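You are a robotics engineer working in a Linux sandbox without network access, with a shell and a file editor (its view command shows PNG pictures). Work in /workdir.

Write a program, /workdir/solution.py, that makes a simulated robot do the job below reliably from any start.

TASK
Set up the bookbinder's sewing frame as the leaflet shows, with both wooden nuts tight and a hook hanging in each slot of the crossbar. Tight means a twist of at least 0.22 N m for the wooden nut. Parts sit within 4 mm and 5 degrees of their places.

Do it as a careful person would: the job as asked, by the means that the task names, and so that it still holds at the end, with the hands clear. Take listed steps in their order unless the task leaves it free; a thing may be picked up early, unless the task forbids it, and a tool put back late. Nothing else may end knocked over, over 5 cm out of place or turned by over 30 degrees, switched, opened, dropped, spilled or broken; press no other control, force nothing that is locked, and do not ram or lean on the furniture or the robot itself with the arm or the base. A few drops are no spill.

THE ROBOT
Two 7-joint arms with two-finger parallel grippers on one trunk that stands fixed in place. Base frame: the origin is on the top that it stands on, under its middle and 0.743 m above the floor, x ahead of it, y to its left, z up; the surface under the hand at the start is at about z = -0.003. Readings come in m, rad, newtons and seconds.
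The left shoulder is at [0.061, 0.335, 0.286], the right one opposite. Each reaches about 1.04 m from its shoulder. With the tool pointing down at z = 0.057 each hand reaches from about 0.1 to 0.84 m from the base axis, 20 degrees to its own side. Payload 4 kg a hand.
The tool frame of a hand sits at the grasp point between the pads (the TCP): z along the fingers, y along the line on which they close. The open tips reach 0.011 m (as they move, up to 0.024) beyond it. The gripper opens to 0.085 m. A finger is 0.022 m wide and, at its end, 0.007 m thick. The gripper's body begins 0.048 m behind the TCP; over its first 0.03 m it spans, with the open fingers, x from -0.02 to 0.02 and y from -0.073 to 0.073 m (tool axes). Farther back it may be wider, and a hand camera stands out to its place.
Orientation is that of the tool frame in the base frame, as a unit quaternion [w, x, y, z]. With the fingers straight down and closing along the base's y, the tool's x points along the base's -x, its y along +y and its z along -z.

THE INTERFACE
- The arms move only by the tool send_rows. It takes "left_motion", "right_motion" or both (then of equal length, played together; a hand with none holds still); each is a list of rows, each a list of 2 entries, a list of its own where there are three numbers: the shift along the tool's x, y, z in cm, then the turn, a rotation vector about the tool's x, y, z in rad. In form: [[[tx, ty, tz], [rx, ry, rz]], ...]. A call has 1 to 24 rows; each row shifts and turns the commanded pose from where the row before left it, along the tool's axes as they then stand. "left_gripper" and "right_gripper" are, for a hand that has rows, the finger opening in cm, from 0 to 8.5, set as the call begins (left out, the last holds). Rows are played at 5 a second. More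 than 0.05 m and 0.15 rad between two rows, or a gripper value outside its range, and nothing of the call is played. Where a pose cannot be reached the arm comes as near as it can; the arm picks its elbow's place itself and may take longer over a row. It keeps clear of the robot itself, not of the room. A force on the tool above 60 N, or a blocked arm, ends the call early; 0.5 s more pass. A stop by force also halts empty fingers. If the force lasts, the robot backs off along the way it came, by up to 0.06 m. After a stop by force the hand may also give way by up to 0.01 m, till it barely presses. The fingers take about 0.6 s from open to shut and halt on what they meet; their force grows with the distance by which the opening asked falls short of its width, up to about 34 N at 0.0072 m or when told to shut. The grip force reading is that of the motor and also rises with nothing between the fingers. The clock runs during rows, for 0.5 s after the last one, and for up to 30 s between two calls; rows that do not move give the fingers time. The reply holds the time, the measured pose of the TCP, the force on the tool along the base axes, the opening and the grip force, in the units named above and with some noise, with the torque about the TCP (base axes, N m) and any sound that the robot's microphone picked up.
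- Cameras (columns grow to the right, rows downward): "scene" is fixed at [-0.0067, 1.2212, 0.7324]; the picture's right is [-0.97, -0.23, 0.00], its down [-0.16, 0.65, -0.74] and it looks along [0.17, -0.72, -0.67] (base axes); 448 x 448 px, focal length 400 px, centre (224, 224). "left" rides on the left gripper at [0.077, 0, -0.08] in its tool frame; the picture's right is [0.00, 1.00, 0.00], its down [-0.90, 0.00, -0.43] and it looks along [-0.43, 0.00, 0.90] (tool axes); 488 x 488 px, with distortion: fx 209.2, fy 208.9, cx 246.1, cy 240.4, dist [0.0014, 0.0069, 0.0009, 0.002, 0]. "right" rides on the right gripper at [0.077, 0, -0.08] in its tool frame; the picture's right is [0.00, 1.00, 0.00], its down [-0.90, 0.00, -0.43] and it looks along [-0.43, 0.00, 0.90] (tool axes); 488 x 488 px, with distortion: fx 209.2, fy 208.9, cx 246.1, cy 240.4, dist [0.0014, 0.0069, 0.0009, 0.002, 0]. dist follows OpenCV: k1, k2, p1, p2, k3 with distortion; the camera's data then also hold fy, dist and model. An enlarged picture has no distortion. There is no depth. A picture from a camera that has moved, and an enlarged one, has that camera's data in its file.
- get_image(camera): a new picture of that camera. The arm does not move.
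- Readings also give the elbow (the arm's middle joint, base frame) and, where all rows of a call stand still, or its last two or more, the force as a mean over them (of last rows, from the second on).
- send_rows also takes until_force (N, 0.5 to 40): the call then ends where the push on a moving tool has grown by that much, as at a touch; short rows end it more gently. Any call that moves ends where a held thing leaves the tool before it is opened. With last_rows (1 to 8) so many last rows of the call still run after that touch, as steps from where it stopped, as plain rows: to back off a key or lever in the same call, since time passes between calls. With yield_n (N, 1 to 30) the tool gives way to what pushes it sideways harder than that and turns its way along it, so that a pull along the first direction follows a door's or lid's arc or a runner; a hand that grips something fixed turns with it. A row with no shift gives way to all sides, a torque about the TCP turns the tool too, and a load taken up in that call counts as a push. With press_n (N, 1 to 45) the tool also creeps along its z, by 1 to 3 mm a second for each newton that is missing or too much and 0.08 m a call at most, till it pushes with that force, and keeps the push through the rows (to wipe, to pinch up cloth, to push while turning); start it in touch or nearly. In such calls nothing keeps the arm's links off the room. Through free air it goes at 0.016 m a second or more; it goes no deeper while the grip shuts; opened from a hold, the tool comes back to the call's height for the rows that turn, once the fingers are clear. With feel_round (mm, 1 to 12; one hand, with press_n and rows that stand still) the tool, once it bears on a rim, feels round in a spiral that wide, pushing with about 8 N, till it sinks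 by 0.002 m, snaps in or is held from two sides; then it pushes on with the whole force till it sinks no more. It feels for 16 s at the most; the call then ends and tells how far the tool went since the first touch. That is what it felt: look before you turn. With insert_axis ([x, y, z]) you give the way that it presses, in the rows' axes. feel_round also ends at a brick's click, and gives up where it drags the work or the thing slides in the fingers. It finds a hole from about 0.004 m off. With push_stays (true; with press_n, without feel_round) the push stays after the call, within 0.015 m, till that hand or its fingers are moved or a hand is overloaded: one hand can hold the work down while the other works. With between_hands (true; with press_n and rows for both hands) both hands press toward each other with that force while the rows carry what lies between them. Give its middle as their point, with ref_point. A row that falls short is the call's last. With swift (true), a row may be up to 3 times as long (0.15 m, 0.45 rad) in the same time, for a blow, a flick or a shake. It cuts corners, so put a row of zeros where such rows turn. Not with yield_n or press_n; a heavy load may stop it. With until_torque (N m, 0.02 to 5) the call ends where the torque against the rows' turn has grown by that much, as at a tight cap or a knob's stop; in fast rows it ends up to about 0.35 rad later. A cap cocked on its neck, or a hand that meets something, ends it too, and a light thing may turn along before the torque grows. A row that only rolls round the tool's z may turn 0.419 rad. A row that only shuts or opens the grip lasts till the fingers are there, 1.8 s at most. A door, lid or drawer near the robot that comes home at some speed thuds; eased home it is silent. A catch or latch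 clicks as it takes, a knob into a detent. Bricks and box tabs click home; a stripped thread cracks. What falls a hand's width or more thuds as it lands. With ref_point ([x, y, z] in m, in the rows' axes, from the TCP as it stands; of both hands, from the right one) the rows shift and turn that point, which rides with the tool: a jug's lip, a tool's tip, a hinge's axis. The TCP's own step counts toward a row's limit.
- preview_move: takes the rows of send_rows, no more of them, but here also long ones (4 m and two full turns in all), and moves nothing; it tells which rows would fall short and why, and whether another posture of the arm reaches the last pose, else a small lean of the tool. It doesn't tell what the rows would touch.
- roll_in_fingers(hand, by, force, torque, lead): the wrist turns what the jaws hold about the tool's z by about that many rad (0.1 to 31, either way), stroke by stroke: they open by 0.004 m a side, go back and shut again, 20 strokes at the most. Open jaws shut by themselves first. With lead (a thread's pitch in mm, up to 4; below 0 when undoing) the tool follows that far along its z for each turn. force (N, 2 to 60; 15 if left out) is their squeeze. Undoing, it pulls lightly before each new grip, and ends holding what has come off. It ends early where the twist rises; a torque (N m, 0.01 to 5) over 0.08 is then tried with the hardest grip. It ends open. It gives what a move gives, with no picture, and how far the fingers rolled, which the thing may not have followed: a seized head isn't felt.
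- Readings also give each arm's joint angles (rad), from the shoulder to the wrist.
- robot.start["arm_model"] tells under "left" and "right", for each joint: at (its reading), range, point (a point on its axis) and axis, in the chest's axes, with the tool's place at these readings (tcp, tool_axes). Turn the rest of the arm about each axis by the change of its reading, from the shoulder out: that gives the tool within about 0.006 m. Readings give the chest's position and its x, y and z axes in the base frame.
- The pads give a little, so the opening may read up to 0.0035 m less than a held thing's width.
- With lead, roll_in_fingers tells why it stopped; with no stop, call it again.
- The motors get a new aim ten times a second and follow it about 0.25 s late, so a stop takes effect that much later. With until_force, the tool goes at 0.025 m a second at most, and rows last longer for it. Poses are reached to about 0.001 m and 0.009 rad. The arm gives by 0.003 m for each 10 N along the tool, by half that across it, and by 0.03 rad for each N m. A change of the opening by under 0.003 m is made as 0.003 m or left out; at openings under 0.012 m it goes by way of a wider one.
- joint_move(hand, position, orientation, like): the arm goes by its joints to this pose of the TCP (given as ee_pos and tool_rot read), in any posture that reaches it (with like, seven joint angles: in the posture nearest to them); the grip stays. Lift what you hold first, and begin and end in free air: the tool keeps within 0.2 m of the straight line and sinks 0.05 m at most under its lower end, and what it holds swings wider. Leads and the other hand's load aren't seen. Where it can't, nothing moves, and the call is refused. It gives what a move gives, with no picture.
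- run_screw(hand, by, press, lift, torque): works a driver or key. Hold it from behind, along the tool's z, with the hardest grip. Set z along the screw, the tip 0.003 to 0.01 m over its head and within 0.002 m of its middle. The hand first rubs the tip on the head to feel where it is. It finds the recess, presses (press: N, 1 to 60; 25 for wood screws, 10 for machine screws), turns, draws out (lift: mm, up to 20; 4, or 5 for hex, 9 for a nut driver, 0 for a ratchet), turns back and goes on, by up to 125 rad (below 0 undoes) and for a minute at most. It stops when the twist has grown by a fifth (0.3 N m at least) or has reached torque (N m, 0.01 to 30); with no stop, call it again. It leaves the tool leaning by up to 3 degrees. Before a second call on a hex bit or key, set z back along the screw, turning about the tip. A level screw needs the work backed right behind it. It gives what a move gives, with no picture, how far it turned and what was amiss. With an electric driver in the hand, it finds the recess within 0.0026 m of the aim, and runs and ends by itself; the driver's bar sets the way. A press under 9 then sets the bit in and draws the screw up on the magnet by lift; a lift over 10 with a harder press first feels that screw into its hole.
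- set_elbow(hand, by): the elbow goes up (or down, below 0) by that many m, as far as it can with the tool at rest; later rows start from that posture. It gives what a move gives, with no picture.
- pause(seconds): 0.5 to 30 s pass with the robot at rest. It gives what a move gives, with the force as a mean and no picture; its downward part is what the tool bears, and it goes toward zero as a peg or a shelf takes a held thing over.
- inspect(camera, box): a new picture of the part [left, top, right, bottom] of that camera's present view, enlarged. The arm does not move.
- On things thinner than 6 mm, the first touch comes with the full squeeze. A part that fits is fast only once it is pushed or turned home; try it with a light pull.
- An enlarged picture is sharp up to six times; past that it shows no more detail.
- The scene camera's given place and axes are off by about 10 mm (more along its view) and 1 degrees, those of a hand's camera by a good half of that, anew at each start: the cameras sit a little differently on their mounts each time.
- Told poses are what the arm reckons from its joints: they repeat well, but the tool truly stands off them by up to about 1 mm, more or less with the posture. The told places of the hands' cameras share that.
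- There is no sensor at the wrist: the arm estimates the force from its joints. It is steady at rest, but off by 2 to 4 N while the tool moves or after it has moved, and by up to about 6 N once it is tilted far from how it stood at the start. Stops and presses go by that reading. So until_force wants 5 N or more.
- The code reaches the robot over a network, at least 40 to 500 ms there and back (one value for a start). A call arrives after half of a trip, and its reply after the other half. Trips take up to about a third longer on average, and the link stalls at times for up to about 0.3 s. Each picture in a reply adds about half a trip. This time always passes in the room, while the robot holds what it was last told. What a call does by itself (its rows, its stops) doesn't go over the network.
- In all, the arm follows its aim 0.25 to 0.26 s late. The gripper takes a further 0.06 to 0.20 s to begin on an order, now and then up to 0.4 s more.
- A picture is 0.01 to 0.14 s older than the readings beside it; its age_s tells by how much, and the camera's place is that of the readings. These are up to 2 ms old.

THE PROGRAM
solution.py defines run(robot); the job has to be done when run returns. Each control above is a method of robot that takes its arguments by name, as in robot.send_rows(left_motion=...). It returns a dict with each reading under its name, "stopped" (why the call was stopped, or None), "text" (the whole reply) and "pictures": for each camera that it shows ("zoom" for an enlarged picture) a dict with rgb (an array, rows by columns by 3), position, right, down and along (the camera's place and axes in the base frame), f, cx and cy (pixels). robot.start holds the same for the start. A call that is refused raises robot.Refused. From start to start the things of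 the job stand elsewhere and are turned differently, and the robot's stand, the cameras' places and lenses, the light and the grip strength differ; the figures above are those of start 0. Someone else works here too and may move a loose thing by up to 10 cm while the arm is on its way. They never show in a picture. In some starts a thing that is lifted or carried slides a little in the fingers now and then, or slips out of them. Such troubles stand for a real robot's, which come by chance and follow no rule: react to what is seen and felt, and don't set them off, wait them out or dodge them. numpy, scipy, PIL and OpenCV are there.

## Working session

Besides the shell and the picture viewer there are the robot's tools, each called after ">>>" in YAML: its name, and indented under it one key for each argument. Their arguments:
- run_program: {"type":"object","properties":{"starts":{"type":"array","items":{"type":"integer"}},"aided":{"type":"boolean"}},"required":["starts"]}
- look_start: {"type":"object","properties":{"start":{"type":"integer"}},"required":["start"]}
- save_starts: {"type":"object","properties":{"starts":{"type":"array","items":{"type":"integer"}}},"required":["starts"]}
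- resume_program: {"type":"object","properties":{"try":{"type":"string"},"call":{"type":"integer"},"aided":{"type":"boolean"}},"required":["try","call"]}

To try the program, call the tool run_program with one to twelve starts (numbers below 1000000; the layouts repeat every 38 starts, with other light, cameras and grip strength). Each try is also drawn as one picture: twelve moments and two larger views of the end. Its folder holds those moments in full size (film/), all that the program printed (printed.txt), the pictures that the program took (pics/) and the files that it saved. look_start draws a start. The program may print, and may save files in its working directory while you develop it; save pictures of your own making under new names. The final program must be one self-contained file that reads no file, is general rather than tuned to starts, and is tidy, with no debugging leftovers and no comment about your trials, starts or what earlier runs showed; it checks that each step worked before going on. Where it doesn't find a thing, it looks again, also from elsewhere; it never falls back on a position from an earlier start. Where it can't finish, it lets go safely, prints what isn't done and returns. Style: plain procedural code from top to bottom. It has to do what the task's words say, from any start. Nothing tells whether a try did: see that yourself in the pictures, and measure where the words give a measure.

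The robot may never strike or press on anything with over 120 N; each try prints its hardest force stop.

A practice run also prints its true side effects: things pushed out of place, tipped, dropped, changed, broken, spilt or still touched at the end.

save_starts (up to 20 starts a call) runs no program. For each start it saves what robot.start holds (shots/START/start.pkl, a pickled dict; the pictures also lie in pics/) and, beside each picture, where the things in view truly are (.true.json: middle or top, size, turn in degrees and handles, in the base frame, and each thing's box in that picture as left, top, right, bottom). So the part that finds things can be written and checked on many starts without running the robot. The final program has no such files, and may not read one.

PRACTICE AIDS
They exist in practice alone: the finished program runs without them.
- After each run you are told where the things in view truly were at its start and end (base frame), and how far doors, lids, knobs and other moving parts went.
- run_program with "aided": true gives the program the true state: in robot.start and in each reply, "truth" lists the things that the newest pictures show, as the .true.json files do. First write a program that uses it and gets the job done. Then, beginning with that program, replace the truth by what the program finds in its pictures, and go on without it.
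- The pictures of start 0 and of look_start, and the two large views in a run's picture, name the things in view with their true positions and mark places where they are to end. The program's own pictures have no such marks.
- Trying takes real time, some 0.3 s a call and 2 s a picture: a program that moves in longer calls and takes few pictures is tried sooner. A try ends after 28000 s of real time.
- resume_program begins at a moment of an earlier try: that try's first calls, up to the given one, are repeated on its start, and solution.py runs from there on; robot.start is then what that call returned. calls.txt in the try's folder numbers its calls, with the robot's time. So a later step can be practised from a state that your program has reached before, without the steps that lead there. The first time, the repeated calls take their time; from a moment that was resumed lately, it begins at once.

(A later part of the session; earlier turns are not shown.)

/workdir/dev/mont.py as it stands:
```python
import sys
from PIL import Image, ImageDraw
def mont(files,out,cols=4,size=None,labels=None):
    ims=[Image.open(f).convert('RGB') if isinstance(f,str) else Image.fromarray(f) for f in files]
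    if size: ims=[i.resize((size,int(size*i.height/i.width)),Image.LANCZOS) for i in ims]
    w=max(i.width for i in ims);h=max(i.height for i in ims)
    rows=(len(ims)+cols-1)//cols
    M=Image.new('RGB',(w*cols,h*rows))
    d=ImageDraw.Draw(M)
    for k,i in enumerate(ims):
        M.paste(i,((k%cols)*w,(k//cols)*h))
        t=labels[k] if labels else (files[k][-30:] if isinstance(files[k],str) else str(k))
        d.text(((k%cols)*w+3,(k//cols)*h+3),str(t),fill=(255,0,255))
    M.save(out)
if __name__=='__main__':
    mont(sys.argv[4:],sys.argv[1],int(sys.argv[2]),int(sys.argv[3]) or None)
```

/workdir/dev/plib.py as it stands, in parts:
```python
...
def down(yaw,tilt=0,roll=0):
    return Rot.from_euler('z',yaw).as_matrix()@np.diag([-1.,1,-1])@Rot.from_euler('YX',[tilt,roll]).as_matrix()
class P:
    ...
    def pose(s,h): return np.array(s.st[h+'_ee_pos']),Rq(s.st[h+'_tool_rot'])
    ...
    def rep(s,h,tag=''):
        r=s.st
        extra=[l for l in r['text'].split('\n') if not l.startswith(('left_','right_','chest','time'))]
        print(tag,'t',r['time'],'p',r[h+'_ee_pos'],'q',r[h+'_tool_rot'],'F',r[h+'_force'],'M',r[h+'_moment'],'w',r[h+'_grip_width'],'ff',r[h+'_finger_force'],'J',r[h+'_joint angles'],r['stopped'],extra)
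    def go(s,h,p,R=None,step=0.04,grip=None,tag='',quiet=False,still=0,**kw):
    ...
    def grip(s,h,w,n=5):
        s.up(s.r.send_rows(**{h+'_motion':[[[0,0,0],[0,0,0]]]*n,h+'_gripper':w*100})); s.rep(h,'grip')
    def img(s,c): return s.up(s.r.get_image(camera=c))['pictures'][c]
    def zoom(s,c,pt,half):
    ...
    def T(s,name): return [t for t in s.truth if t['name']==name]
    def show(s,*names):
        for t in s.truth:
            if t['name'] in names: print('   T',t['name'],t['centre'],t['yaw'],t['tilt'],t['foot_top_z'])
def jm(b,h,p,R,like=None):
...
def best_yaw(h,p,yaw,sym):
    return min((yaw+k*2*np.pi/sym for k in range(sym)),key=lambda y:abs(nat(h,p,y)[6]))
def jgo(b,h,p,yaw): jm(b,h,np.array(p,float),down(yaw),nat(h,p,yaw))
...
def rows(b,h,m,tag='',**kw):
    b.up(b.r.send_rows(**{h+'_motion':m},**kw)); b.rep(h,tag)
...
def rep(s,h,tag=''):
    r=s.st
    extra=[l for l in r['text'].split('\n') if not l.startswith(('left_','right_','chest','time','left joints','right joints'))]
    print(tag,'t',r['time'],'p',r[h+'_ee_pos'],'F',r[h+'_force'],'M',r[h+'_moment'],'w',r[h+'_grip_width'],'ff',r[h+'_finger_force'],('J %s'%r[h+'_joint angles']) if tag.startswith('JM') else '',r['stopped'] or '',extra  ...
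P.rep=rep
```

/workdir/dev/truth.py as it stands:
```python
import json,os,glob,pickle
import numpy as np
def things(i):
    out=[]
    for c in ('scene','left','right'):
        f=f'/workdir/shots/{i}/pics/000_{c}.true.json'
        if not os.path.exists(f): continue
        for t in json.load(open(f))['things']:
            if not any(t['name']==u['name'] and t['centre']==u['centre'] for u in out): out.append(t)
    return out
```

View /tmp/a.png

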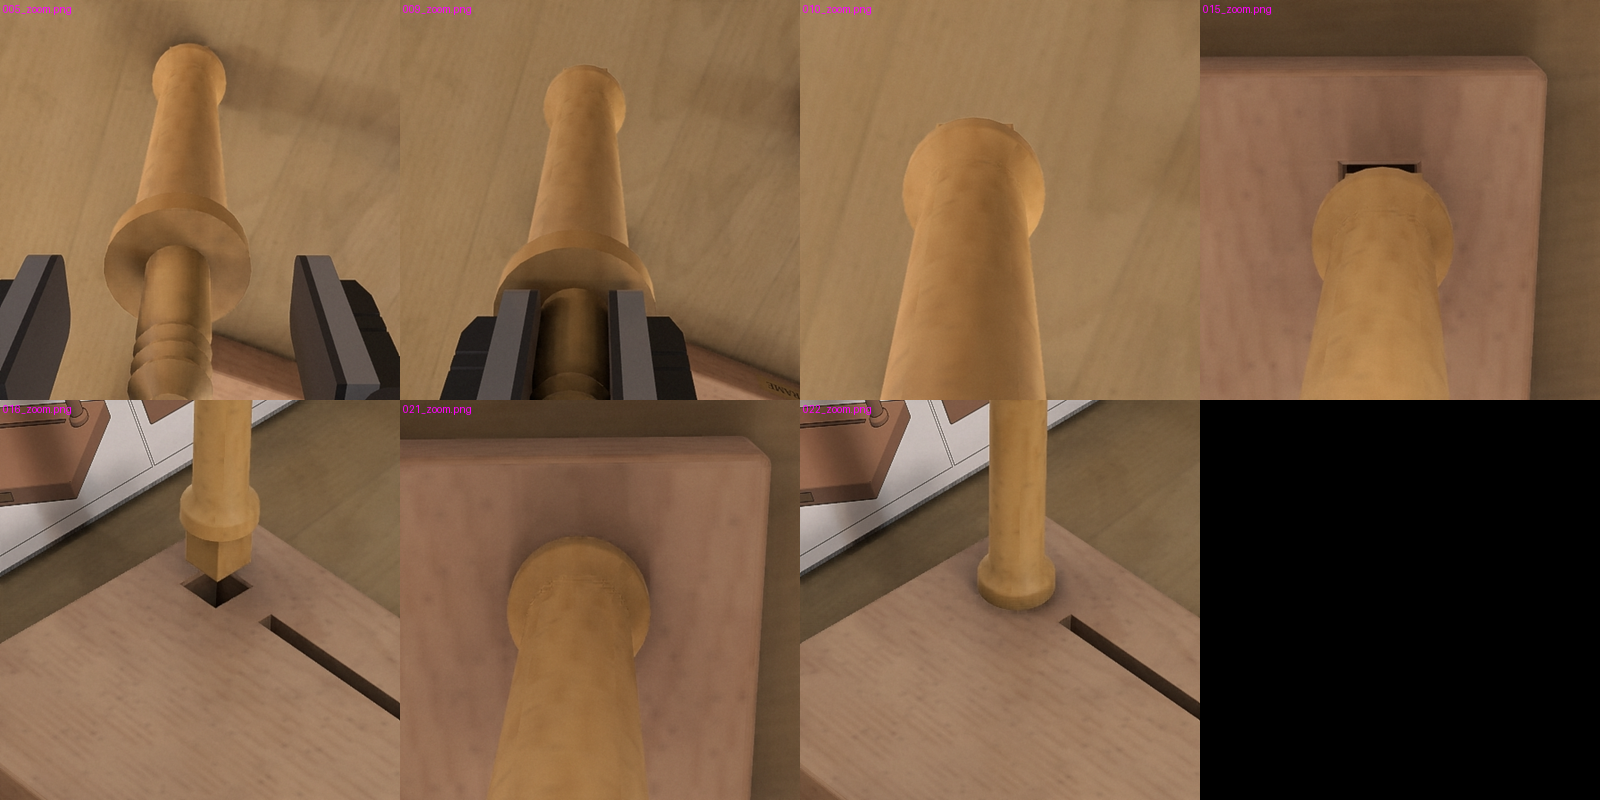

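```bash
cd /workdir; cat > solution.py <<'E'
import sys; sys.path.insert(0,'/workdir/dev')
from plib import *
from truth import things
def run(robot):
    b=P(robot); h='left'; b.truth=things(23); T0=b.truth
    G=lambda n:[t for t in T0 if t['name']==n]
    bed=G('sewing frame bed')[0]; s=bed['size'][0]/.34; a=np.radians(bed['yaw']); u=np.array([np.cos(a),np.sin(a),0]); v=np.array([-u[1],u[0],0]); z0=bed['foot_top_z'][0]
    holes=[np.r_[bed['centre'][:2],z0+.034*s]+v*.049*s+k*u*.135*s for k in (1,-1)]
    print(s,holes)
    for k,(up,hole) in enumerate(zip(G('frame upright'),holes)):
        c=np.r_[up['centre'][:2],z0+.177*s+.026]; yaw=best_yaw(h,c,np.radians(up['yaw']),4)
        jgo(b,h,np.r_[c[:2],.36],yaw)
        b.go(h,c+[0,0,.06],down(yaw),grip=.05,quiet=True); b.go(h,c,down(yaw),step=.02,quiet=True)
        b.grip(h,0.0)
        b.go(h,np.r_[c[:2],.43],down(yaw),quiet=True)
        y2=best_yaw(h,hole,a,4); t=hole+[0,0,.177*s+.026]
        jgo(b,h,np.r_[t[:2],.43],y2)
        b.go(h,t+[0,0,.012],down(y2),quiet=True)
        rows(b,h,[[[0,0,.5],[0,0,0]]]*10,'down',until_force=8); print((b.pose(h)[0]-t)*1000)
        if b.pose(h)[0][2]-t[2]>-.02:
            rows(b,h,[Z]*10,'feel',press_n=15,feel_round=5); print((b.pose(h)[0]-t)*1000)
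            rows(b,h,[[[0,0,.5],[0,0,0]]]*8,'down',until_force=8); print((b.pose(h)[0]-t)*1000)
        if k==0:
            rows(b,h,[[[0,0,-.2],[0,0,0]]]*5,'pull'); print((b.pose(h)[0]-t)*1000); b.img('scene'); b.show('frame upright')
            rows(b,h,[[[0,0,.5],[0,0,0]]]*8,'down',until_force=8); print((b.pose(h)[0]-t)*1000)
        b.grip(h,0.05); b.go(h,np.r_[t[:2],.36],quiet=True); b.img('scene'); b.show('frame upright','sewing frame bed')
    cb=G('crossbar')[0]; ca=np.radians(cb['yaw']); c=np.r_[cb['centre'][:2],z0+.025]; yaw=best_yaw(h,c,ca,2)
    jgo(b,h,np.r_[c[:2],.30],yaw); b.go(h,c+[0,0,.05],down(yaw),grip=.06,quiet=True); b.go(h,c,down(yaw),step=.02); b.zoom(h,c,.06); b.grip(h,0)
    b.go(h,np.r_[c[:2],.32],down(yaw),quiet=True); b.img(h); b.show('crossbar')
    mid=(holes[0]+holes[1])/2; y2=best_yaw(h,mid,a,2); t=mid+[0,0,(.177-.026)*s+.025]
    jgo(b,h,np.r_[t[:2],.32],y2); b.go(h,t+[0,0,.0355*s+.01],down(y2)); b.img(h); b.zoom('scene',t,.17); b.show('crossbar')
    rows(b,h,[[[0,0,.5],[0,0,0]]]*12,'down',until_force=8); print((b.pose(h)[0]-t)*1000); b.zoom('scene',t,.17); b.show('crossbar')
    b.grip(h,.06); b.go(h,np.r_[t[:2],.33],quiet=True); b.img('scene'); b.show('crossbar','frame upright')
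    for k,(nut,hole) in enumerate(zip(G('wooden nut'),holes)):
        c=np.r_[nut['centre'][:2],z0+.024]; yaw=best_yaw(h,c,0.7,2)
        jgo(b,h,np.r_[c[:2],.30],yaw); b.go(h,c+[0,0,.05],down(yaw),grip=.065,quiet=True); b.go(h,c,down(yaw),step=.02); b.zoom(h,c,.04); b.grip(h,0)
        b.go(h,np.r_[c[:2],.30],down(yaw),quiet=True); b.zoom(h,b.pose(h)[0]-[0,0,.012],.04)
        y2=best_yaw(h,hole,0,8); t=hole+[0,0,(.177-.026+.02)*s+.024]
        jgo(b,h,np.r_[t[:2],.32],y2); b.go(h,t+[0,0,.0155*s+.01],down(y2)); b.zoom(h,t-[0,0,.02],.04); b.show('wooden nut')
        rows(b,h,[[[0,0,.4],[0,0,0]]]*8,'down',until_force=6); print((b.pose(h)[0]-t)*1000); b.zoom('scene',t,.05); b.show('wooden nut')
        for i in range(3):
            b.up(robot.roll_in_fingers(hand=h,by=20,torque=0.3,lead=4,force=20)); b.rep(h,'roll'); print((b.pose(h)[0]-t)*1000); b.zoom('scene',t,.05); b.show('wooden nut')
        b.grip(h,.065); b.go(h,np.r_[t[:2],.33],quiet=True); b.img('scene'); b.show('crossbar','frame upright','wooden nut','sewing frame bed')
    for k,hk in enumerate(G('tape hook')):
        c=np.r_[hk['centre'][:2],hk['foot_top_z'][1]-.016*s+.026]; yaw=best_yaw(h,c,np.radians(hk['yaw']),2)
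        jgo(b,h,np.r_[c[:2],.33],yaw); b.go(h,c+[0,0,.05],down(yaw),grip=.045,quiet=True); b.go(h,c,down(yaw),step=.02); b.zoom(h,c,.05); b.grip(h,0)
        b.go(h,c+[0,0,.07],down(yaw),step=.01); b.go(h,np.r_[c[:2],.36],down(yaw),quiet=True); b.zoom(h,b.pose(h)[0]-[0,0,.04],.04)
        sl=mid+u*(k-1)*.063*s; y2=best_yaw(h,sl,a,2); t=sl+[0,0,(.177-.026+.02)*s+.026]
        jgo(b,h,np.r_[t[:2],.36],y2); b.go(h,t+[0,0,.052*s+.01],down(y2)); b.zoom(h,t-[0,0,.02],.04); b.show('tape hook')
        rows(b,h,[[[0,0,.5],[0,0,0]]]*15,'down',until_force=6); print((b.pose(h)[0]-t)*1000); b.zoom('scene',t,.05); b.show('tape hook')
        b.grip(h,.045); b.go(h,np.r_[t[:2],.33],quiet=True)
    b.img('scene'); b.show('crossbar','frame upright','wooden nut','sewing frame bed','tape hook')
E
```

```text
(no output)
```

>>> run_program:
  starts: [23]
  aided: true

```text
start 23: the program crashed; ended at 266 s after 63 calls; force stops 0; side effects: none; picture: runs/011_start23/film.png
truly, at the start (base frame, m): sewing frame bed middle [0.444, 0.312, 0.01], turned -67.0 degrees; frame upright middle [0.48, 0.541, 0.095], turned 14.0 degrees; frame upright middle [0.591, 0.524, 0.095], turned -121.0 degrees; crossbar middle [0.655, 0.369, 0.003], turned -47.0 degrees; tape hook middle [0.237, 0.169, 0.048], turned -136.0 degrees; tape hook middle [0.199, 0.133, 0.048], turned -136.0 degrees; tape hook middle [0.161, 0.096, 0.048], turned -136.0 degrees; wooden nut middle [0.621, 0.62, 0.006], turned -162.0 degrees; wooden nut middle [0.727, 0.392, 0.006], turned -167.0 degrees; leaflet middle [0.608, -0.003, 0.117], turned -130.0 degrees; upright stand middle [0.717, 0.536, 0.009], turned -134.0 degrees; hook stand middle [0.199, 0.133, 0.03], turned -136.0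 degrees; letter o type middle [0.167, -0.073, 0.012], turned -134.0 degrees; letter a type middle [0.128, -0.035, 0.012], turned -134.0 degrees; letter p type middle [0.133, -0.107, 0.012], turned -134.0 degrees; letter e type middle [0.095, -0.069, 0.012], turned -134.0 degrees
truly, at the end (base frame, m): sewing frame bed middle [0.444, 0.312, 0.01], turned -67.0 degrees; frame upright middle [0.538, 0.212, 0.103], turned 22.0 degrees; frame upright middle [0.437, 0.449, 0.103], turned -157.0 degrees; crossbar middle [0.488, 0.33, 0.179], turned -67.0 degrees; tape hook middle [0.237, 0.169, 0.048], turned -136.0 degrees; tape hook middle [0.199, 0.133, 0.048], turned -136.0 degrees; tape hook middle [0.161, 0.096, 0.048], turned -136.0 degrees; wooden nut middle [0.538, 0.212, 0.201], turned -13.0 degrees; wooden nut middle [0.727, 0.392, 0.006], turned -167.0 degrees; leaflet middle [0.608, -0.003, 0.117], turned -130.0 degrees; hook stand middle [0.199, 0.133, 0.03], turned -136.0 degrees; letter o type middle [0.167, -0.073, 0.012], turned -134.0 degrees; letter a type middle [0.128, -0.035, 0.012], turned -134.0 degrees; letter p type middle [0.133, -0.107, 0.012], turned -134.0 degrees; letter e type middle [0.095, -0.069, 0.012], turned -134.0 degrees; letter r type middle [0.1, -0.141, 0.012], turned -134.0 degrees
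06', 'strokes: 6']
[0.2636 0.2846 4.9441]
   T wooden nut [0.538, 0.212, 0.206] -55.0 0 [0.194, 0.218]
   T wooden nut [0.727, 0.392, 0.006] -167.0 0 [-0.006, 0.018]
roll t 221.3 p [0.5372, 0.2122, 0.2169] F [-1.3, 0.8, -1.0] M [-0.18, -0.31, 0.27] w 0.0553 ff 0.3   ['fingers rolled: 12.566', 'strokes: 5']
[-0.3364  0.6846  2.9441]
   T wooden nut [0.538, 0.212, 0.202] -55.0 0 [0.19, 0.214]
   T wooden nut [0.727, 0.392, 0.006] -167.0 0 [-0.006, 0.018]
roll t 261.1 p [0.5389, 0.2123, 0.2151] F [0.1, -0.2, -1.2] M [0.03, -0.13, 0.06] w 0.0553 ff 0.0  the twist at the wrist rose to the torque asked for ['fingers rolled: 5.166', 'strokes: 4', 'stopped: the twist at the wrist rose to the torque asked for']
[1.3636 0.7846 1.1441]
   T wooden nut [0.538, 0.212, 0.201] -13.0 0 [0.189, 0.213]
   T wooden nut [0.727, 0.392, 0.006] -167.0 0 [-0.006, 0.018]
grip t 263.2 p [0.5389, 0.2123, 0.2151] F [0.1, -0.2, -1.1] M [0.04, -0.14, 0.09] w 0.0652 ff 0.1   
   T sewing frame bed [0.444, 0.312, 0.01] -67.0 0 [-0.006, 0.026]
   T frame upright [0.538, 0.212, 0.103] 22.0 0 [0.002, 0.204]
   T frame upright [0.437, 0.449, 0.103] -157.0 0 [0.002, 0.204]
   T crossbar [0.488, 0.33, 0.179] -67.0 0 [0.17, 0.189]
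   T wooden nut [0.538, 0.212, 0.201] -13.0 0 [0.189, 0.213]
   T wooden nut [0.727, 0.392, 0.006] -167.0 0 [-0.006, 0.018]
Traceback (most recent call last):
  File "solution.py", line 36, in run
    jgo(b,h,np.r_[c[:2],.30],yaw); b.go(h,c+[0,0,.05],down(yaw),grip=.065,quiet=True); b.go(h,c,down(yaw),step=.02); b.zoom(h,c,.04); b.grip(h,0)
    ~~~^^^^^^^^^^^^^^^^^^^^^^^^^^
  File "/workdir/dev/plib.py", line 62, in jgo
    def jgo(b,h,p,yaw): jm(b,h,np.array(p,float),down(yaw),nat(h,p,yaw))
                        ~~^^^^^^^^^^^^^^^^^^^^^^^^^^^^^^^^^^^^^^^^^^^^^^
  File "/workdir/dev/plib.py", line 55, in jm
    b.up(b.r.joint_move(hand=h,position=list(map(float,p)),orientation=[q[3],q[0],q[1],q[2]],**kw)); p1,R1=b.pose(h)
         ~~~~~~~~~~~~~~^^^^^^^^^^^^^^^^^^^^^^^^^^^^^^^^^^^^^^^^^^^^^^^^^^^^^^^^^^^^^^^^^^^^^^^^^^^
Refused: it found no way there; nothing moved
```

```bash
cd /workdir; sed -i "s/r\['stopped'\] or '',extra or '')/(r['stopped'] or '')[:60],[e[:150] for e in extra if not e.startswith('stopped')] or '')/" dev/plib.py; d=runs/011_start23; grep -v '^JM' $d/printed.txt | head -42| cut -c1-200; cat $d/calls.txt | tr '\n' ';' | cut -c1-1500; cd $d/pics; python3 /workdir/dev/mont.py /tmp/a.png 4 400 $(ls *zoom.png *left.png | sed -n '2,13p')
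```

```text
0.9558823529411764 [array([0.5375, 0.2115, 0.0265]), array([0.4367, 0.4491, 0.0265])]
grip t 12.7 p [0.4797, 0.5414, 0.1897] F [-0.7, 1.5, 0.3] M [-0.38, -0.09, 0.03] w 0.0127 ff 25.1   
down t 22.4 p [0.5375, 0.2116, 0.1973] F [-1.3, 1.4, 0.5] M [-0.15, -0.2, 0.16] w 0.0127 ff 24.8  stopped in row 10 (left hand): the force on the tool changed by as much as was asked; the commanded po
[ -0.0364   0.0846 -24.3912]
pull t 24.0 p [0.537, 0.2118, 0.2075] F [-1.0, 1.9, -2.0] M [-0.34, -0.24, 0.17] w 0.0127 ff 24.2   
[ -0.5364   0.2846 -14.1912]
   T frame upright [0.537, 0.212, 0.113] 24.0 0 [0.012, 0.215]
   T frame upright [0.591, 0.524, 0.095] -121.0 0 [-0.006, 0.196]
down t 25.8 p [0.5378, 0.2117, 0.1971] F [-0.7, 0.6, 0.0] M [-0.06, -0.36, 0.1] w 0.0127 ff 25.1  stopped in row 5 (left hand): the force on the tool changed by as much as was asked; the commanded pos
[  0.2636   0.1846 -24.5912]
grip t 27.8 p [0.5368, 0.2113, 0.197] F [-1.1, 1.0, 0.4] M [-0.18, -0.33, 0.08] w 0.05 ff 0.1   
   T sewing frame bed [0.444, 0.312, 0.01] -67.0 0 [-0.006, 0.026]
   T frame upright [0.538, 0.212, 0.103] 24.0 0 [0.002, 0.204]
   T frame upright [0.591, 0.524, 0.095] -121.0 0 [-0.006, 0.196]
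grip t 37.1 p [0.5904, 0.5243, 0.1886] F [0.1, 0.1, 0.7] M [-0.22, -0.2, 0.1] w 0.0127 ff 24.6   
down t 47.7 p [0.4373, 0.4492, 0.196] F [-0.5, 0.6, -1.2] M [-0.16, -0.14, 0.11] w 0.0127 ff 24.9  stopped in row 10 (left hand): the force on the tool changed by as much as was asked; the commanded p
[  0.6067   0.1131 -25.6912]
grip t 50.5 p [0.436, 0.4488, 0.196] F [-0.7, 0.9, -1.5] M [-0.28, -0.15, 0.15] w 0.05 ff 0.0   
   T sewing frame bed [0.444, 0.312, 0.01] -67.0 0 [-0.006, 0.026]
   T frame upright [0.538, 0.212, 0.103] 24.0 0 [0.002, 0.204]
   T frame upright [0.437, 0.449, 0.103] -157.0 0 [0.002, 0.204]
 err [-0.2  0.  -0.3] [-0.0055  0.0024 -0.0005] t 59.3 p [0.6548, 0.369, 0.0187] F [-0.8, 1.2, -0.8] M [-0.25, -0.15, 0.29] w 0.06 ff 0.1   
grip t 61.5 p [0.6543, 0.3686, 0.019] F [-1.3, 0.9, 0.9] M [-0.13, 0.05, 0.26] w 0.0325 ff 24.6   
   T crossbar [0.654, 0.37, 0.305] -47.0 0 [0.295, 0.315]
 err [ 0.5852 -0.0012 -0.9721] [-0.0011 -0.0017  0.0017] t 67.9 p [0.4877, 0.3303, 0.2388] F [-0.5, 0.3, -1.7] M [-0.23, -0.22, 0.31] w 0.0325 ff 24.6   
   T crossbar [0.487, 0.33, 0.224] -67.0 0 [0.213, 0.234]
down t 71.2 p [0.488, 0.3305, 0.1946] F [-0.7, 0.2, 0.0] M [0.14, -0.07, 0.34] w 0.0325 ff 24.6  stopped in row 11 (left hand): the force on the tool changed by as much as was asked; the commanded pos
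[ 0.8852  0.1988 -1.2382]
   T crossbar [0.488, 0.331, 0.179] -67.0 0 [0.17, 0.189]
grip t 73.5 p [0.488, 0.3305, 0.1945] F [-0.8, 0.2, 0.2] M [-0.04, -0.13, 0.34] w 0.06 ff 0.0   
   T frame upright [0.538, 0.212, 0.103] 23.0 0 [0.002, 0.204]
   T frame upright [0.437, 0.449, 0.103] -157.0 0 [0.002, 0.204]
   T crossbar [0.488, 0.331, 0.179] -67.0 0 [0.17, 0.189]
 err [0.5 0.5 0.4] [ 0.0026 -0.0012  0.0023] t 83.3 p [0.6215, 0.6205, 0.0184] F [-0.6, 0.5, -1.8] M [-0.33, -0.26, 0.12] w 0.0648 ff 0.1   
grip t 85.5 p [0.6214, 0.6204, 0.0183] F [-0.6, 0.4, -1.5] M [-0.31, -0.26, 0.1] w 0.0376 ff 24.7   
 err [0.5636 0.0846 1.0279] [ 0.002 -0.006  0.002] t 93.4 p [0.5381, 0.2116, 0.2398] F [-1.3, 1.0, -3.1] M [-0.05, -0.12, 0.2] w 0.0372 ff 24.8   
   T wooden nut [0.538, 0.211, 0.227] 162.0 0 [0.215, 0.239]
   T wooden nut [0.727, 0.392, 0.006] -167.0 0 [-0.006, 0.018]
down t 95.5 p [0.5383, 0.2114, 0.2227] F [-0.1, 0.6, 0.2] M [-0.18, -0.14, 0.25] w 0.0372 ff 24.4  stopped in row 6 (left hand): the force on the tool changed by as much as was asked; the commanded po
[ 0.7636 -0.1154  8.7441]
   T wooden nut [0.538, 0.211, 0.21] 163.0 0 [0.198, 0.222]
   T wooden nut [0.727, 0.392, 0.006] -167.0 0 [-0.006, 0.018]
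1 8.2 s joint_move;2 9.4 s send_rows;3 10.7 s send_rows;4 12.7 s send_rows;5 14.9 s send_rows;6 18.1 s joint_move;7 19.8 s send_rows;8 22.4 s send_rows;9 24.0 s send_rows;10 24.2 s get_image;11 25.8 s send_rows;12 27.8 s send_rows;13 29.5 s send_rows;14 29.6 s get_image;15 32.2 s joint_move;16 33.5 s send_rows;17 34.9 s send_rows;18 37.1 s send_rows;19 40.2 s send_rows;20 43.3 s joint_move;21 45.1 s send_rows;22 47.7 s send_rows;23 50.5 s send_rows;24 52.1 s send_rows;25 52.3 s get_image;26 56.2 s joint_move;27 58.0 s send_rows;28 59.3 s send_rows;29 59.4 s inspect;30 61.5 s send_rows;31 63.8 s send_rows;32 63.9 s get_image;33 66.6 s joint_move;34 67.9 s send_rows;35 68.0 s get_image;36 68.2 s inspect;37 71.2 s send_rows;38 71.3 s inspect;39 73.5 s send_rows;40 75.0 s send_rows;41 75.2 s get_image;42 79.9 s joint_move;43 81.9 s send_rows;44 83.3 s send_rows;45 83.4 s inspect;46 85.5 s send_rows;47 88.5 s send_rows;48 88.7 s inspect;49 91.4 s joint_move;50 93.4 s send_rows;51 93.5 s inspect;52 95.5 s send_rows;53 95.6 s inspect;54 161.4 s roll_in_fingers;55 161.6 s inspect;56 221.3 s roll_in_fingers;57 221.5 s inspect;58 261.1 s roll_in_fingers;59 261.3 s inspect;60 263.2 s send_rows;61 265.2 s send_rows;62 265.3 s get_image;
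```

View /tmp/a.png

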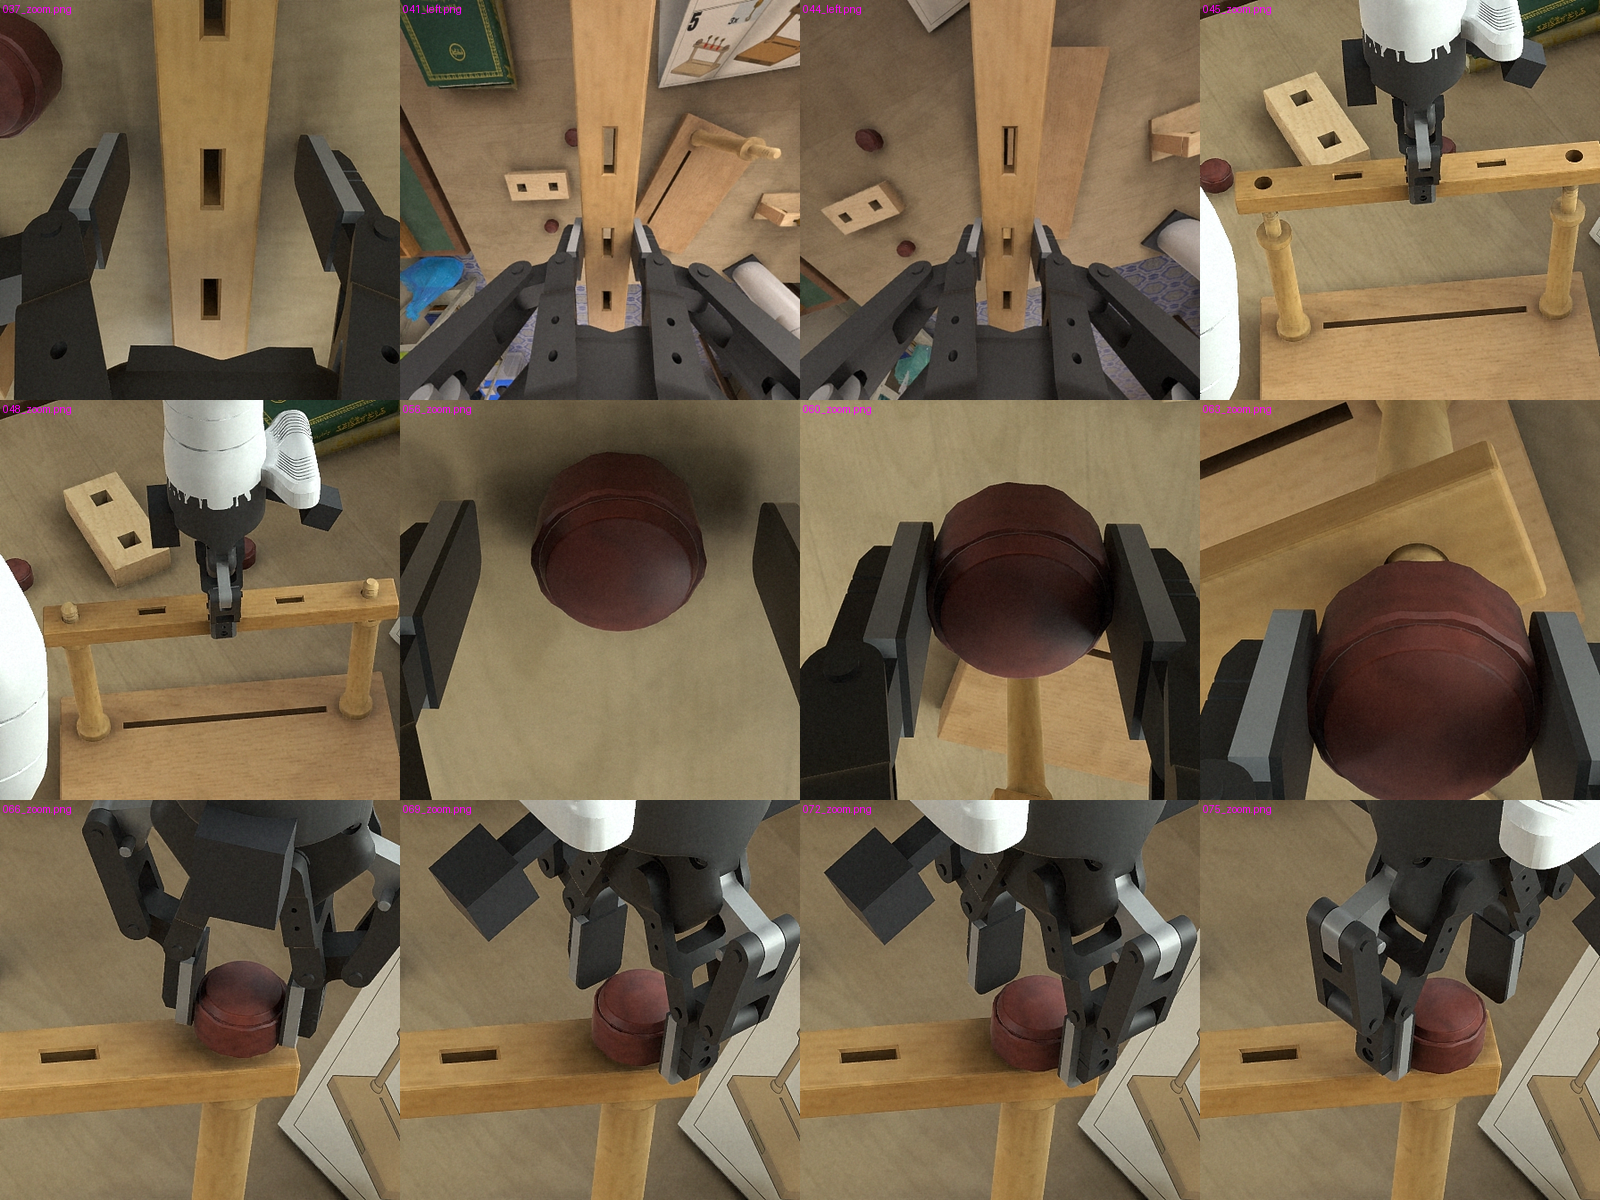

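```bash
cd /workdir; grep -A12 '^down t 95' runs/011_start23/printed.txt | grep roll | cut -c1-400; cat > solution.py <<'E'
import sys; sys.path.insert(0,'/workdir/dev')
from plib import *
def run(robot):
    b=P(robot); h='left'
    b.up(robot.pause(seconds=0.5)); print(b.st['text'])
    def say(tag):
        r=b.st; n=[t for t in b.truth if t['name']=='wooden nut' and t['centre'][2]>.1]; bed=b.T('sewing frame bed'); up=b.T('frame upright')
        print(tag,r['time'],'Mz',r['left_moment'][2],'F',r['left_force'],'J7',r['left_joint angles'][6],'yaw %.1f'%np.degrees(np.arctan2(*(-b.pose(h)[1][1::-1,0]))),'nut',n and (n[0]['yaw'],n[0]['centre'][2]),'bed',bed and bed[0]['yaw'],[u['yaw'] for u in up],[l for l in r['text'].split('\n') if not l.startswith(('left','right','chest','time'))] or '')
    def turn(a,n,tag,dz=0,**kw):
        b.up(robot.send_rows(left_motion=[[[0,0,dz],[0,0,a]]]*n+[Z]*2,**kw)); say(tag)
    b.img('scene')
    j7=b.st['left_joint angles'][6]
    turn((-2.3-j7)/14,14,'back'); b.grip(h,0); 
    turn(.3,14,'fwd',dz=.0095)
    b.grip(h,.06); turn(-.3,14,'back'); b.grip(h,0)
    for i in range(34): turn(.08,1,'step')
E
```

```text
roll t 161.4 p [0.5378, 0.2118, 0.2189] F [0.5, 1.0, 0.3] M [-0.25, 0.05, 0.05] w 0.0553 ff 0.1   ['fingers rolled: 16.406', 'strokes: 6']
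roll t 221.3 p [0.5372, 0.2122, 0.2169] F [-1.3, 0.8, -1.0] M [-0.18, -0.31, 0.27] w 0.0553 ff 0.3   ['fingers rolled: 12.566', 'strokes: 5']
roll t 261.1 p [0.5389, 0.2123, 0.2151] F [0.1, -0.2, -1.2] M [0.03, -0.13, 0.06] w 0.0553 ff 0.0  the twist at the wrist rose to the torque asked for ['fingers rolled: 5.166', 'strokes: 4', 'stopped: the twist at the wrist rose to the torque asked for']
```

>>> resume_program:
  try: "011_start23"
  call: 57
  aided: true

```text
start 23: the program ran to its end; ended at 285 s after 42 calls; force stops 0; side effects: sf nut0 is still touched; picture: runs/012_start23/film.png
truly, at the start (base frame, m): sewing frame bed middle [0.444, 0.312, 0.01], turned -67.0 degrees; frame upright middle [0.48, 0.541, 0.095], turned 14.0 degrees; frame upright middle [0.591, 0.524, 0.095], turned -121.0 degrees; crossbar middle [0.655, 0.369, 0.003], turned -47.0 degrees; tape hook middle [0.237, 0.169, 0.048], turned -136.0 degrees; tape hook middle [0.199, 0.133, 0.048], turned -136.0 degrees; tape hook middle [0.161, 0.096, 0.048], turned -136.0 degrees; wooden nut middle [0.621, 0.62, 0.006], turned -162.0 degrees; wooden nut middle [0.727, 0.392, 0.006], turned -167.0 degrees; leaflet middle [0.608, -0.003, 0.117], turned -130.0 degrees; upright stand middle [0.717, 0.536, 0.009], turned -134.0 degrees; hook stand middle [0.199, 0.133, 0.03], turned -136.0 degrees; letter o type middle [0.167, -0.073, 0.012], turned -134.0 degrees; letter a type middle [0.128, -0.035, 0.012], turned -134.0 degrees; letter p type middle [0.133, -0.107, 0.012], turned -134.0 degrees; letter e type middle [0.095, -0.069, 0.012], turned -134.0 degrees
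truly, at the end (base frame, m): sewing frame bed middle [0.444, 0.312, 0.01], turned -67.0 degrees; frame upright middle [0.538, 0.211, 0.103], turned 21.0 degrees; frame upright middle [0.439, 0.45, 0.103], turned -157.0 degrees; crossbar middle [0.489, 0.331, 0.18], turned -68.0 degrees; tape hook middle [0.237, 0.169, 0.048], turned -136.0 degrees; tape hook middle [0.199, 0.133, 0.048], turned -136.0 degrees; tape hook middle [0.161, 0.096, 0.048], turned -136.0 degrees; wooden nut middle [0.538, 0.211, 0.201], turned -15.0 degrees; wooden nut middle [0.727, 0.392, 0.006], turned -167.0 degrees; leaflet middle [0.608, -0.003, 0.117], turned -130.0 degrees; hook stand middle [0.199, 0.133, 0.03], turned -136.0 degrees; letter o type middle [0.167, -0.073, 0.012], turned -134.0 degrees; letter a type middle [0.128, -0.035, 0.012], turned -134.0 degrees; letter p type middle [0.133, -0.107, 0.012], turned -134.0 degrees; letter e type middle [0.095, -0.069, 0.012], turned -134.0 degrees; upright stand middle [0.717, 0.536, 0.009], turned -134.0 degrees
 bed -67.0 [22.0, -157.0] 
step 256.8 Mz 0.16 F [-1.0, 0.5, -0.7] J7 -0.344 yaw -142.6 nut (17.0, 0.201) bed -67.0 [22.0, -157.0] 
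step 258.0 Mz -0.03 F [-1.7, 1.1, 0.5] J7 -0.278 yaw -146.8 nut (13.0, 0.201) bed -67.0 [22.0, -157.0] 
step 259.3 Mz 0.1 F [-0.7, -0.1, -0.1] J7 -0.209 yaw -151.6 nut (9.0, 0.201) bed -67.0 [22.0, -157.0] 
step 260.5 Mz 0.12 F [-0.3, 1.0, -0.9] J7 -0.14 yaw -156.2 nut (6.0, 0.201) bed -67.0 [22.0, -157.0] 
step 261.8 Mz 0.01 F [-0.7, 0.1, -1.1] J7 -0.077 yaw -160.5 nut (2.0, 0.201) bed -67.0 [22.0, -157.0] 
step 263.0 Mz 0.19 F [0.5, -0.3, 0.1] J7 -0.007 yaw -165.4 nut (-3.0, 0.201) bed -67.0 [22.0, -157.0] 
step 264.2 Mz 0.49 F [-1.0, 0.4, -0.8] J7 0.072 yaw -169.7 nut (-7.0, 0.201) bed -67.0 [22.0, -157.0] 
step 265.5 Mz 0.56 F [-1.2, 1.2, -2.2] J7 0.131 yaw -173.9 nut (-10.0, 0.201) bed -67.0 [21.0, -157.0] 
step 266.7 Mz 0.59 F [0.6, -1.6, -1.3] J7 0.197 yaw -178.5 nut (-12.0, 0.201) bed -67.0 [21.0, -157.0] 
step 267.9 Mz 0.77 F [0.1, -0.9, -0.8] J7 0.265 yaw 177.0 nut (-14.0, 0.201) bed -67.0 [21.0, -157.0] 
step 269.2 Mz 0.61 F [1.2, -0.6, -0.9] J7 0.335 yaw 172.4 nut (-14.0, 0.201) bed -67.0 [21.0, -157.0] 
step 270.4 Mz 0.42 F [0.5, 0.2, -1.3] J7 0.405 yaw 167.6 nut (-14.0, 0.201) bed -67.0 [21.0, -157.0] 
step 271.6 Mz 0.18 F [0.4, 0.4, -1.3] J7 0.478 yaw 162.9 nut (-14.0, 0.201) bed -67.0 [21.0, -157.0] 
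step 272.9 Mz 0.06 F [0.2, -1.9, -0.6] J7 0.548 yaw 158.0 nut (-14.0, 0.201) bed -67.0 [22.0, -157.0] 
step 274.1 Mz 0.0 F [-0.8, 0.3, -0.5] J7 0.623 yaw 153.7 nut (-14.0, 0.201) bed -67.0 [22.0, -157.0] 
step 275.4 Mz 0.47 F [0.2, -0.7, -1.4] J7 0.682 yaw 149.5 nut (-14.0, 0.201) bed -67.0 [21.0, -157.0] 
step 276.6 Mz 0.56 F [-0.9, -0.1, -0.4] J7 0.75 yaw 145.0 nut (-14.0, 0.201) bed -67.0 [21.0, -157.0] 
step 277.8 Mz 0.52 F [-0.6, -0.5, -2.4] J7 0.817 yaw 140.4 nut (-14.0, 0.201) bed -67.0 [21.0, -157.0] 
step 279.1 Mz 0.4 F [-0.3, -0.1, -0.8] J7 0.892 yaw 135.4 nut (-14.0, 0.201) bed -67.0 [21.0, -157.0] 
step 280.3 Mz 0.35 F [-0.3, -0.5, -0.3] J7 0.963 yaw 130.8 nut (-14.0, 0.201) bed -67.0 [21.0, -157.0] 
step 281.6 Mz 0.3 F [-0.5, -0.5, -0.8] J7 1.047 yaw 126.0 nut (-14.0, 0.201) bed -67.0 [22.0, -157.0] 
step 282.8 Mz 0.45 F [-1.0, 1.3, -1.1] J7 1.11 yaw 121.7 nut (-15.0, 0.201) bed -67.0 [21.0, -157.0] 
step 284.0 Mz 0.57 F [-1.2, 1.1, -1.9] J7 1.175 yaw 117.4 nut (-15.0, 0.201) bed -67.0 [21.0, -157.0] 
step 285.3 Mz 0.57 F [0.1, -0.7, -1.1] J7 1.239 yaw 112.8 nut (-15.0, 0.201) bed -67.0 [21.0, -157.0]
```

```bash
cd /workdir; d=$(ls -d runs/* | tail -1); echo $d; grep -v '^right\|^chest' $d/printed.txt | cut -c1-170
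```

```text
runs/012_start23
time: 222.7
left_ee_pos: [0.5373, 0.2122, 0.2166]
left_tool_rot: [-0.002, 0.341, 0.94, -0.007]
left_force: [-1.3, 0.8, -1.0]
left_mean force: [-1.3, 0.8, -0.97]
left_moment: [-0.18, -0.3, 0.26]
left_grip_width: 0.0553
left_finger_force: 0.0
left_joint angles: [-0.342, 0.752, -1.073, 1.452, 0.653, 1.328, 3.068]
left_elbow: [0.3241, 0.4328, 0.5971]
back 228.5 Mz 0.21 F [-1.7, 0.4, -0.3] J7 -1.051 yaw -92.1 nut (-55.0, 0.202) bed -67.0 [22.0, -157.0] 
grip t 230.3 p [0.537, 0.2123, 0.2163] F [-1.7, 0.4, -0.3] M [0.05, -0.28, 0.19] w 0.038 ff 24.7   
fwd 234.7 Mz 0.14 F [-0.7, 0.8, -0.7] J7 1.744 yaw 27.3 nut (67.0, 0.201) bed -67.0 [22.0, -157.0] 
grip t 236.7 p [0.5373, 0.2122, 0.215] F [-1.0, 0.8, -0.7] M [-0.15, -0.18, 0.12] w 0.0608 ff 0.0   
back 241.2 Mz 0.01 F [-0.2, 0.3, -0.7] J7 -1.105 yaw -92.1 nut (67.0, 0.201) bed -67.0 [22.0, -157.0] 
grip t 243.2 p [0.5376, 0.2119, 0.2156] F [-0.3, 0.3, -0.6] M [-0.02, -0.07, -0.01] w 0.0376 ff 24.7   
step 244.4 Mz -0.03 F [0.4, 0.4, -0.5] J7 -1.038 yaw -96.5 nut (63.0, 0.201) bed -67.0 [22.0, -157.0] 
step 245.7 Mz 0.04 F [-0.2, 1.1, -0.3] J7 -0.967 yaw -101.4 nut (58.0, 0.201) bed -67.0 [22.0, -157.0] 
step 246.9 Mz 0.08 F [0.0, -0.2, -1.8] J7 -0.902 yaw -105.8 nut (54.0, 0.201) bed -67.0 [22.0, -157.0] 
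step 248.1 Mz 0.05 F [-0.6, 0.8, -1.2] J7 -0.838 yaw -110.2 nut (49.0, 0.201) bed -67.0 [22.0, -157.0] 
step 249.4 Mz 0.06 F [-0.3, 0.3, -1.6] J7 -0.764 yaw -115.1 nut (44.0, 0.201) bed -67.0 [22.0, -157.0] 
step 250.6 Mz 0.09 F [-0.5, 0.5, -0.5] J7 -0.693 yaw -119.5 nut (40.0, 0.201) bed -67.0 [22.0, -157.0] 
step 251.8 Mz 0.14 F [-0.3, 2.1, 0.2] J7 -0.623 yaw -124.3 nut (35.0, 0.201) bed -67.0 [22.0, -157.0] 
step 253.1 Mz 0.18 F [-1.4, 0.5, -0.9] J7 -0.555 yaw -128.6 nut (31.0, 0.201) bed -67.0 [22.0, -157.0] 
step 254.3 Mz 0.21 F [-0.7, 0.5, -1.1] J7 -0.489 yaw -133.2 nut (27.0, 0.201) bed -67.0 [22.0, -157.0] 
step 255.6 Mz 0.21 F [-0.5, 0.1, -0.7] J7 -0.419 yaw -137.9 nut (22.0, 0.201) bed -67.0 [22.0, -157.0] 
step 256.8 Mz 0.16 F [-1.0, 0.5, -0.7] J7 -0.344 yaw -142.6 nut (17.0, 0.201) bed -67.0 [22.0, -157.0] 
step 258.0 Mz -0.03 F [-1.7, 1.1, 0.5] J7 -0.278 yaw -146.8 nut (13.0, 0.201) bed -67.0 [22.0, -157.0] 
step 259.3 Mz 0.1 F [-0.7, -0.1, -0.1] J7 -0.209 yaw -151.6 nut (9.0, 0.201) bed -67.0 [22.0, -157.0] 
step 260.5 Mz 0.12 F [-0.3, 1.0, -0.9] J7 -0.14 yaw -156.2 nut (6.0, 0.201) bed -67.0 [22.0, -157.0] 
step 261.8 Mz 0.01 F [-0.7, 0.1, -1.1] J7 -0.077 yaw -160.5 nut (2.0, 0.201) bed -67.0 [22.0, -157.0] 
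step 263.0 Mz 0.19 F [0.5, -0.3, 0.1] J7 -0.007 yaw -165.4 nut (-3.0, 0.201) bed -67.0 [22.0, -157.0] 
step 264.2 Mz 0.49 F [-1.0, 0.4, -0.8] J7 0.072 yaw -169.7 nut (-7.0, 0.201) bed -67.0 [22.0, -157.0] 
step 265.5 Mz 0.56 F [-1.2, 1.2, -2.2] J7 0.131 yaw -173.9 nut (-10.0, 0.201) bed -67.0 [21.0, -157.0] 
step 266.7 Mz 0.59 F [0.6, -1.6, -1.3] J7 0.197 yaw -178.5 nut (-12.0, 0.201) bed -67.0 [21.0, -157.0] 
step 267.9 Mz 0.77 F [0.1, -0.9, -0.8] J7 0.265 yaw 177.0 nut (-14.0, 0.201) bed -67.0 [21.0, -157.0] 
step 269.2 Mz 0.61 F [1.2, -0.6, -0.9] J7 0.335 yaw 172.4 nut (-14.0, 0.201) bed -67.0 [21.0, -157.0] 
step 270.4 Mz 0.42 F [0.5, 0.2, -1.3] J7 0.405 yaw 167.6 nut (-14.0, 0.201) bed -67.0 [21.0, -157.0] 
step 271.6 Mz 0.18 F [0.4, 0.4, -1.3] J7 0.478 yaw 162.9 nut (-14.0, 0.201) bed -67.0 [21.0, -157.0] 
step 272.9 Mz 0.06 F [0.2, -1.9, -0.6] J7 0.548 yaw 158.0 nut (-14.0, 0.201) bed -67.0 [22.0, -157.0] 
step 274.1 Mz 0.0 F [-0.8, 0.3, -0.5] J7 0.623 yaw 153.7 nut (-14.0, 0.201) bed -67.0 [22.0, -157.0] 
step 275.4 Mz 0.47 F [0.2, -0.7, -1.4] J7 0.682 yaw 149.5 nut (-14.0, 0.201) bed -67.0 [21.0, -157.0] 
step 276.6 Mz 0.56 F [-0.9, -0.1, -0.4] J7 0.75 yaw 145.0 nut (-14.0, 0.201) bed -67.0 [21.0, -157.0] 
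step 277.8 Mz 0.52 F [-0.6, -0.5, -2.4] J7 0.817 yaw 140.4 nut (-14.0, 0.201) bed -67.0 [21.0, -157.0] 
step 279.1 Mz 0.4 F [-0.3, -0.1, -0.8] J7 0.892 yaw 135.4 nut (-14.0, 0.201) bed -67.0 [21.0, -157.0] 
step 280.3 Mz 0.35 F [-0.3, -0.5, -0.3] J7 0.963 yaw 130.8 nut (-14.0, 0.201) bed -67.0 [21.0, -157.0] 
step 281.6 Mz 0.3 F [-0.5, -0.5, -0.8] J7 1.047 yaw 126.0 nut (-14.0, 0.201) bed -67.0 [22.0, -157.0] 
step 282.8 Mz 0.45 F [-1.0, 1.3, -1.1] J7 1.11 yaw 121.7 nut (-15.0, 0.201) bed -67.0 [21.0, -157.0] 
step 284.0 Mz 0.57 F [-1.2, 1.1, -1.9] J7 1.175 yaw 117.4 nut (-15.0, 0.201) bed -67.0 [21.0, -157.0] 
step 285.3 Mz 0.57 F [0.1, -0.7, -1.1] J7 1.239 yaw 112.8 nut (-15.0, 0.201) bed -67.0 [21.0, -157.0] 
```

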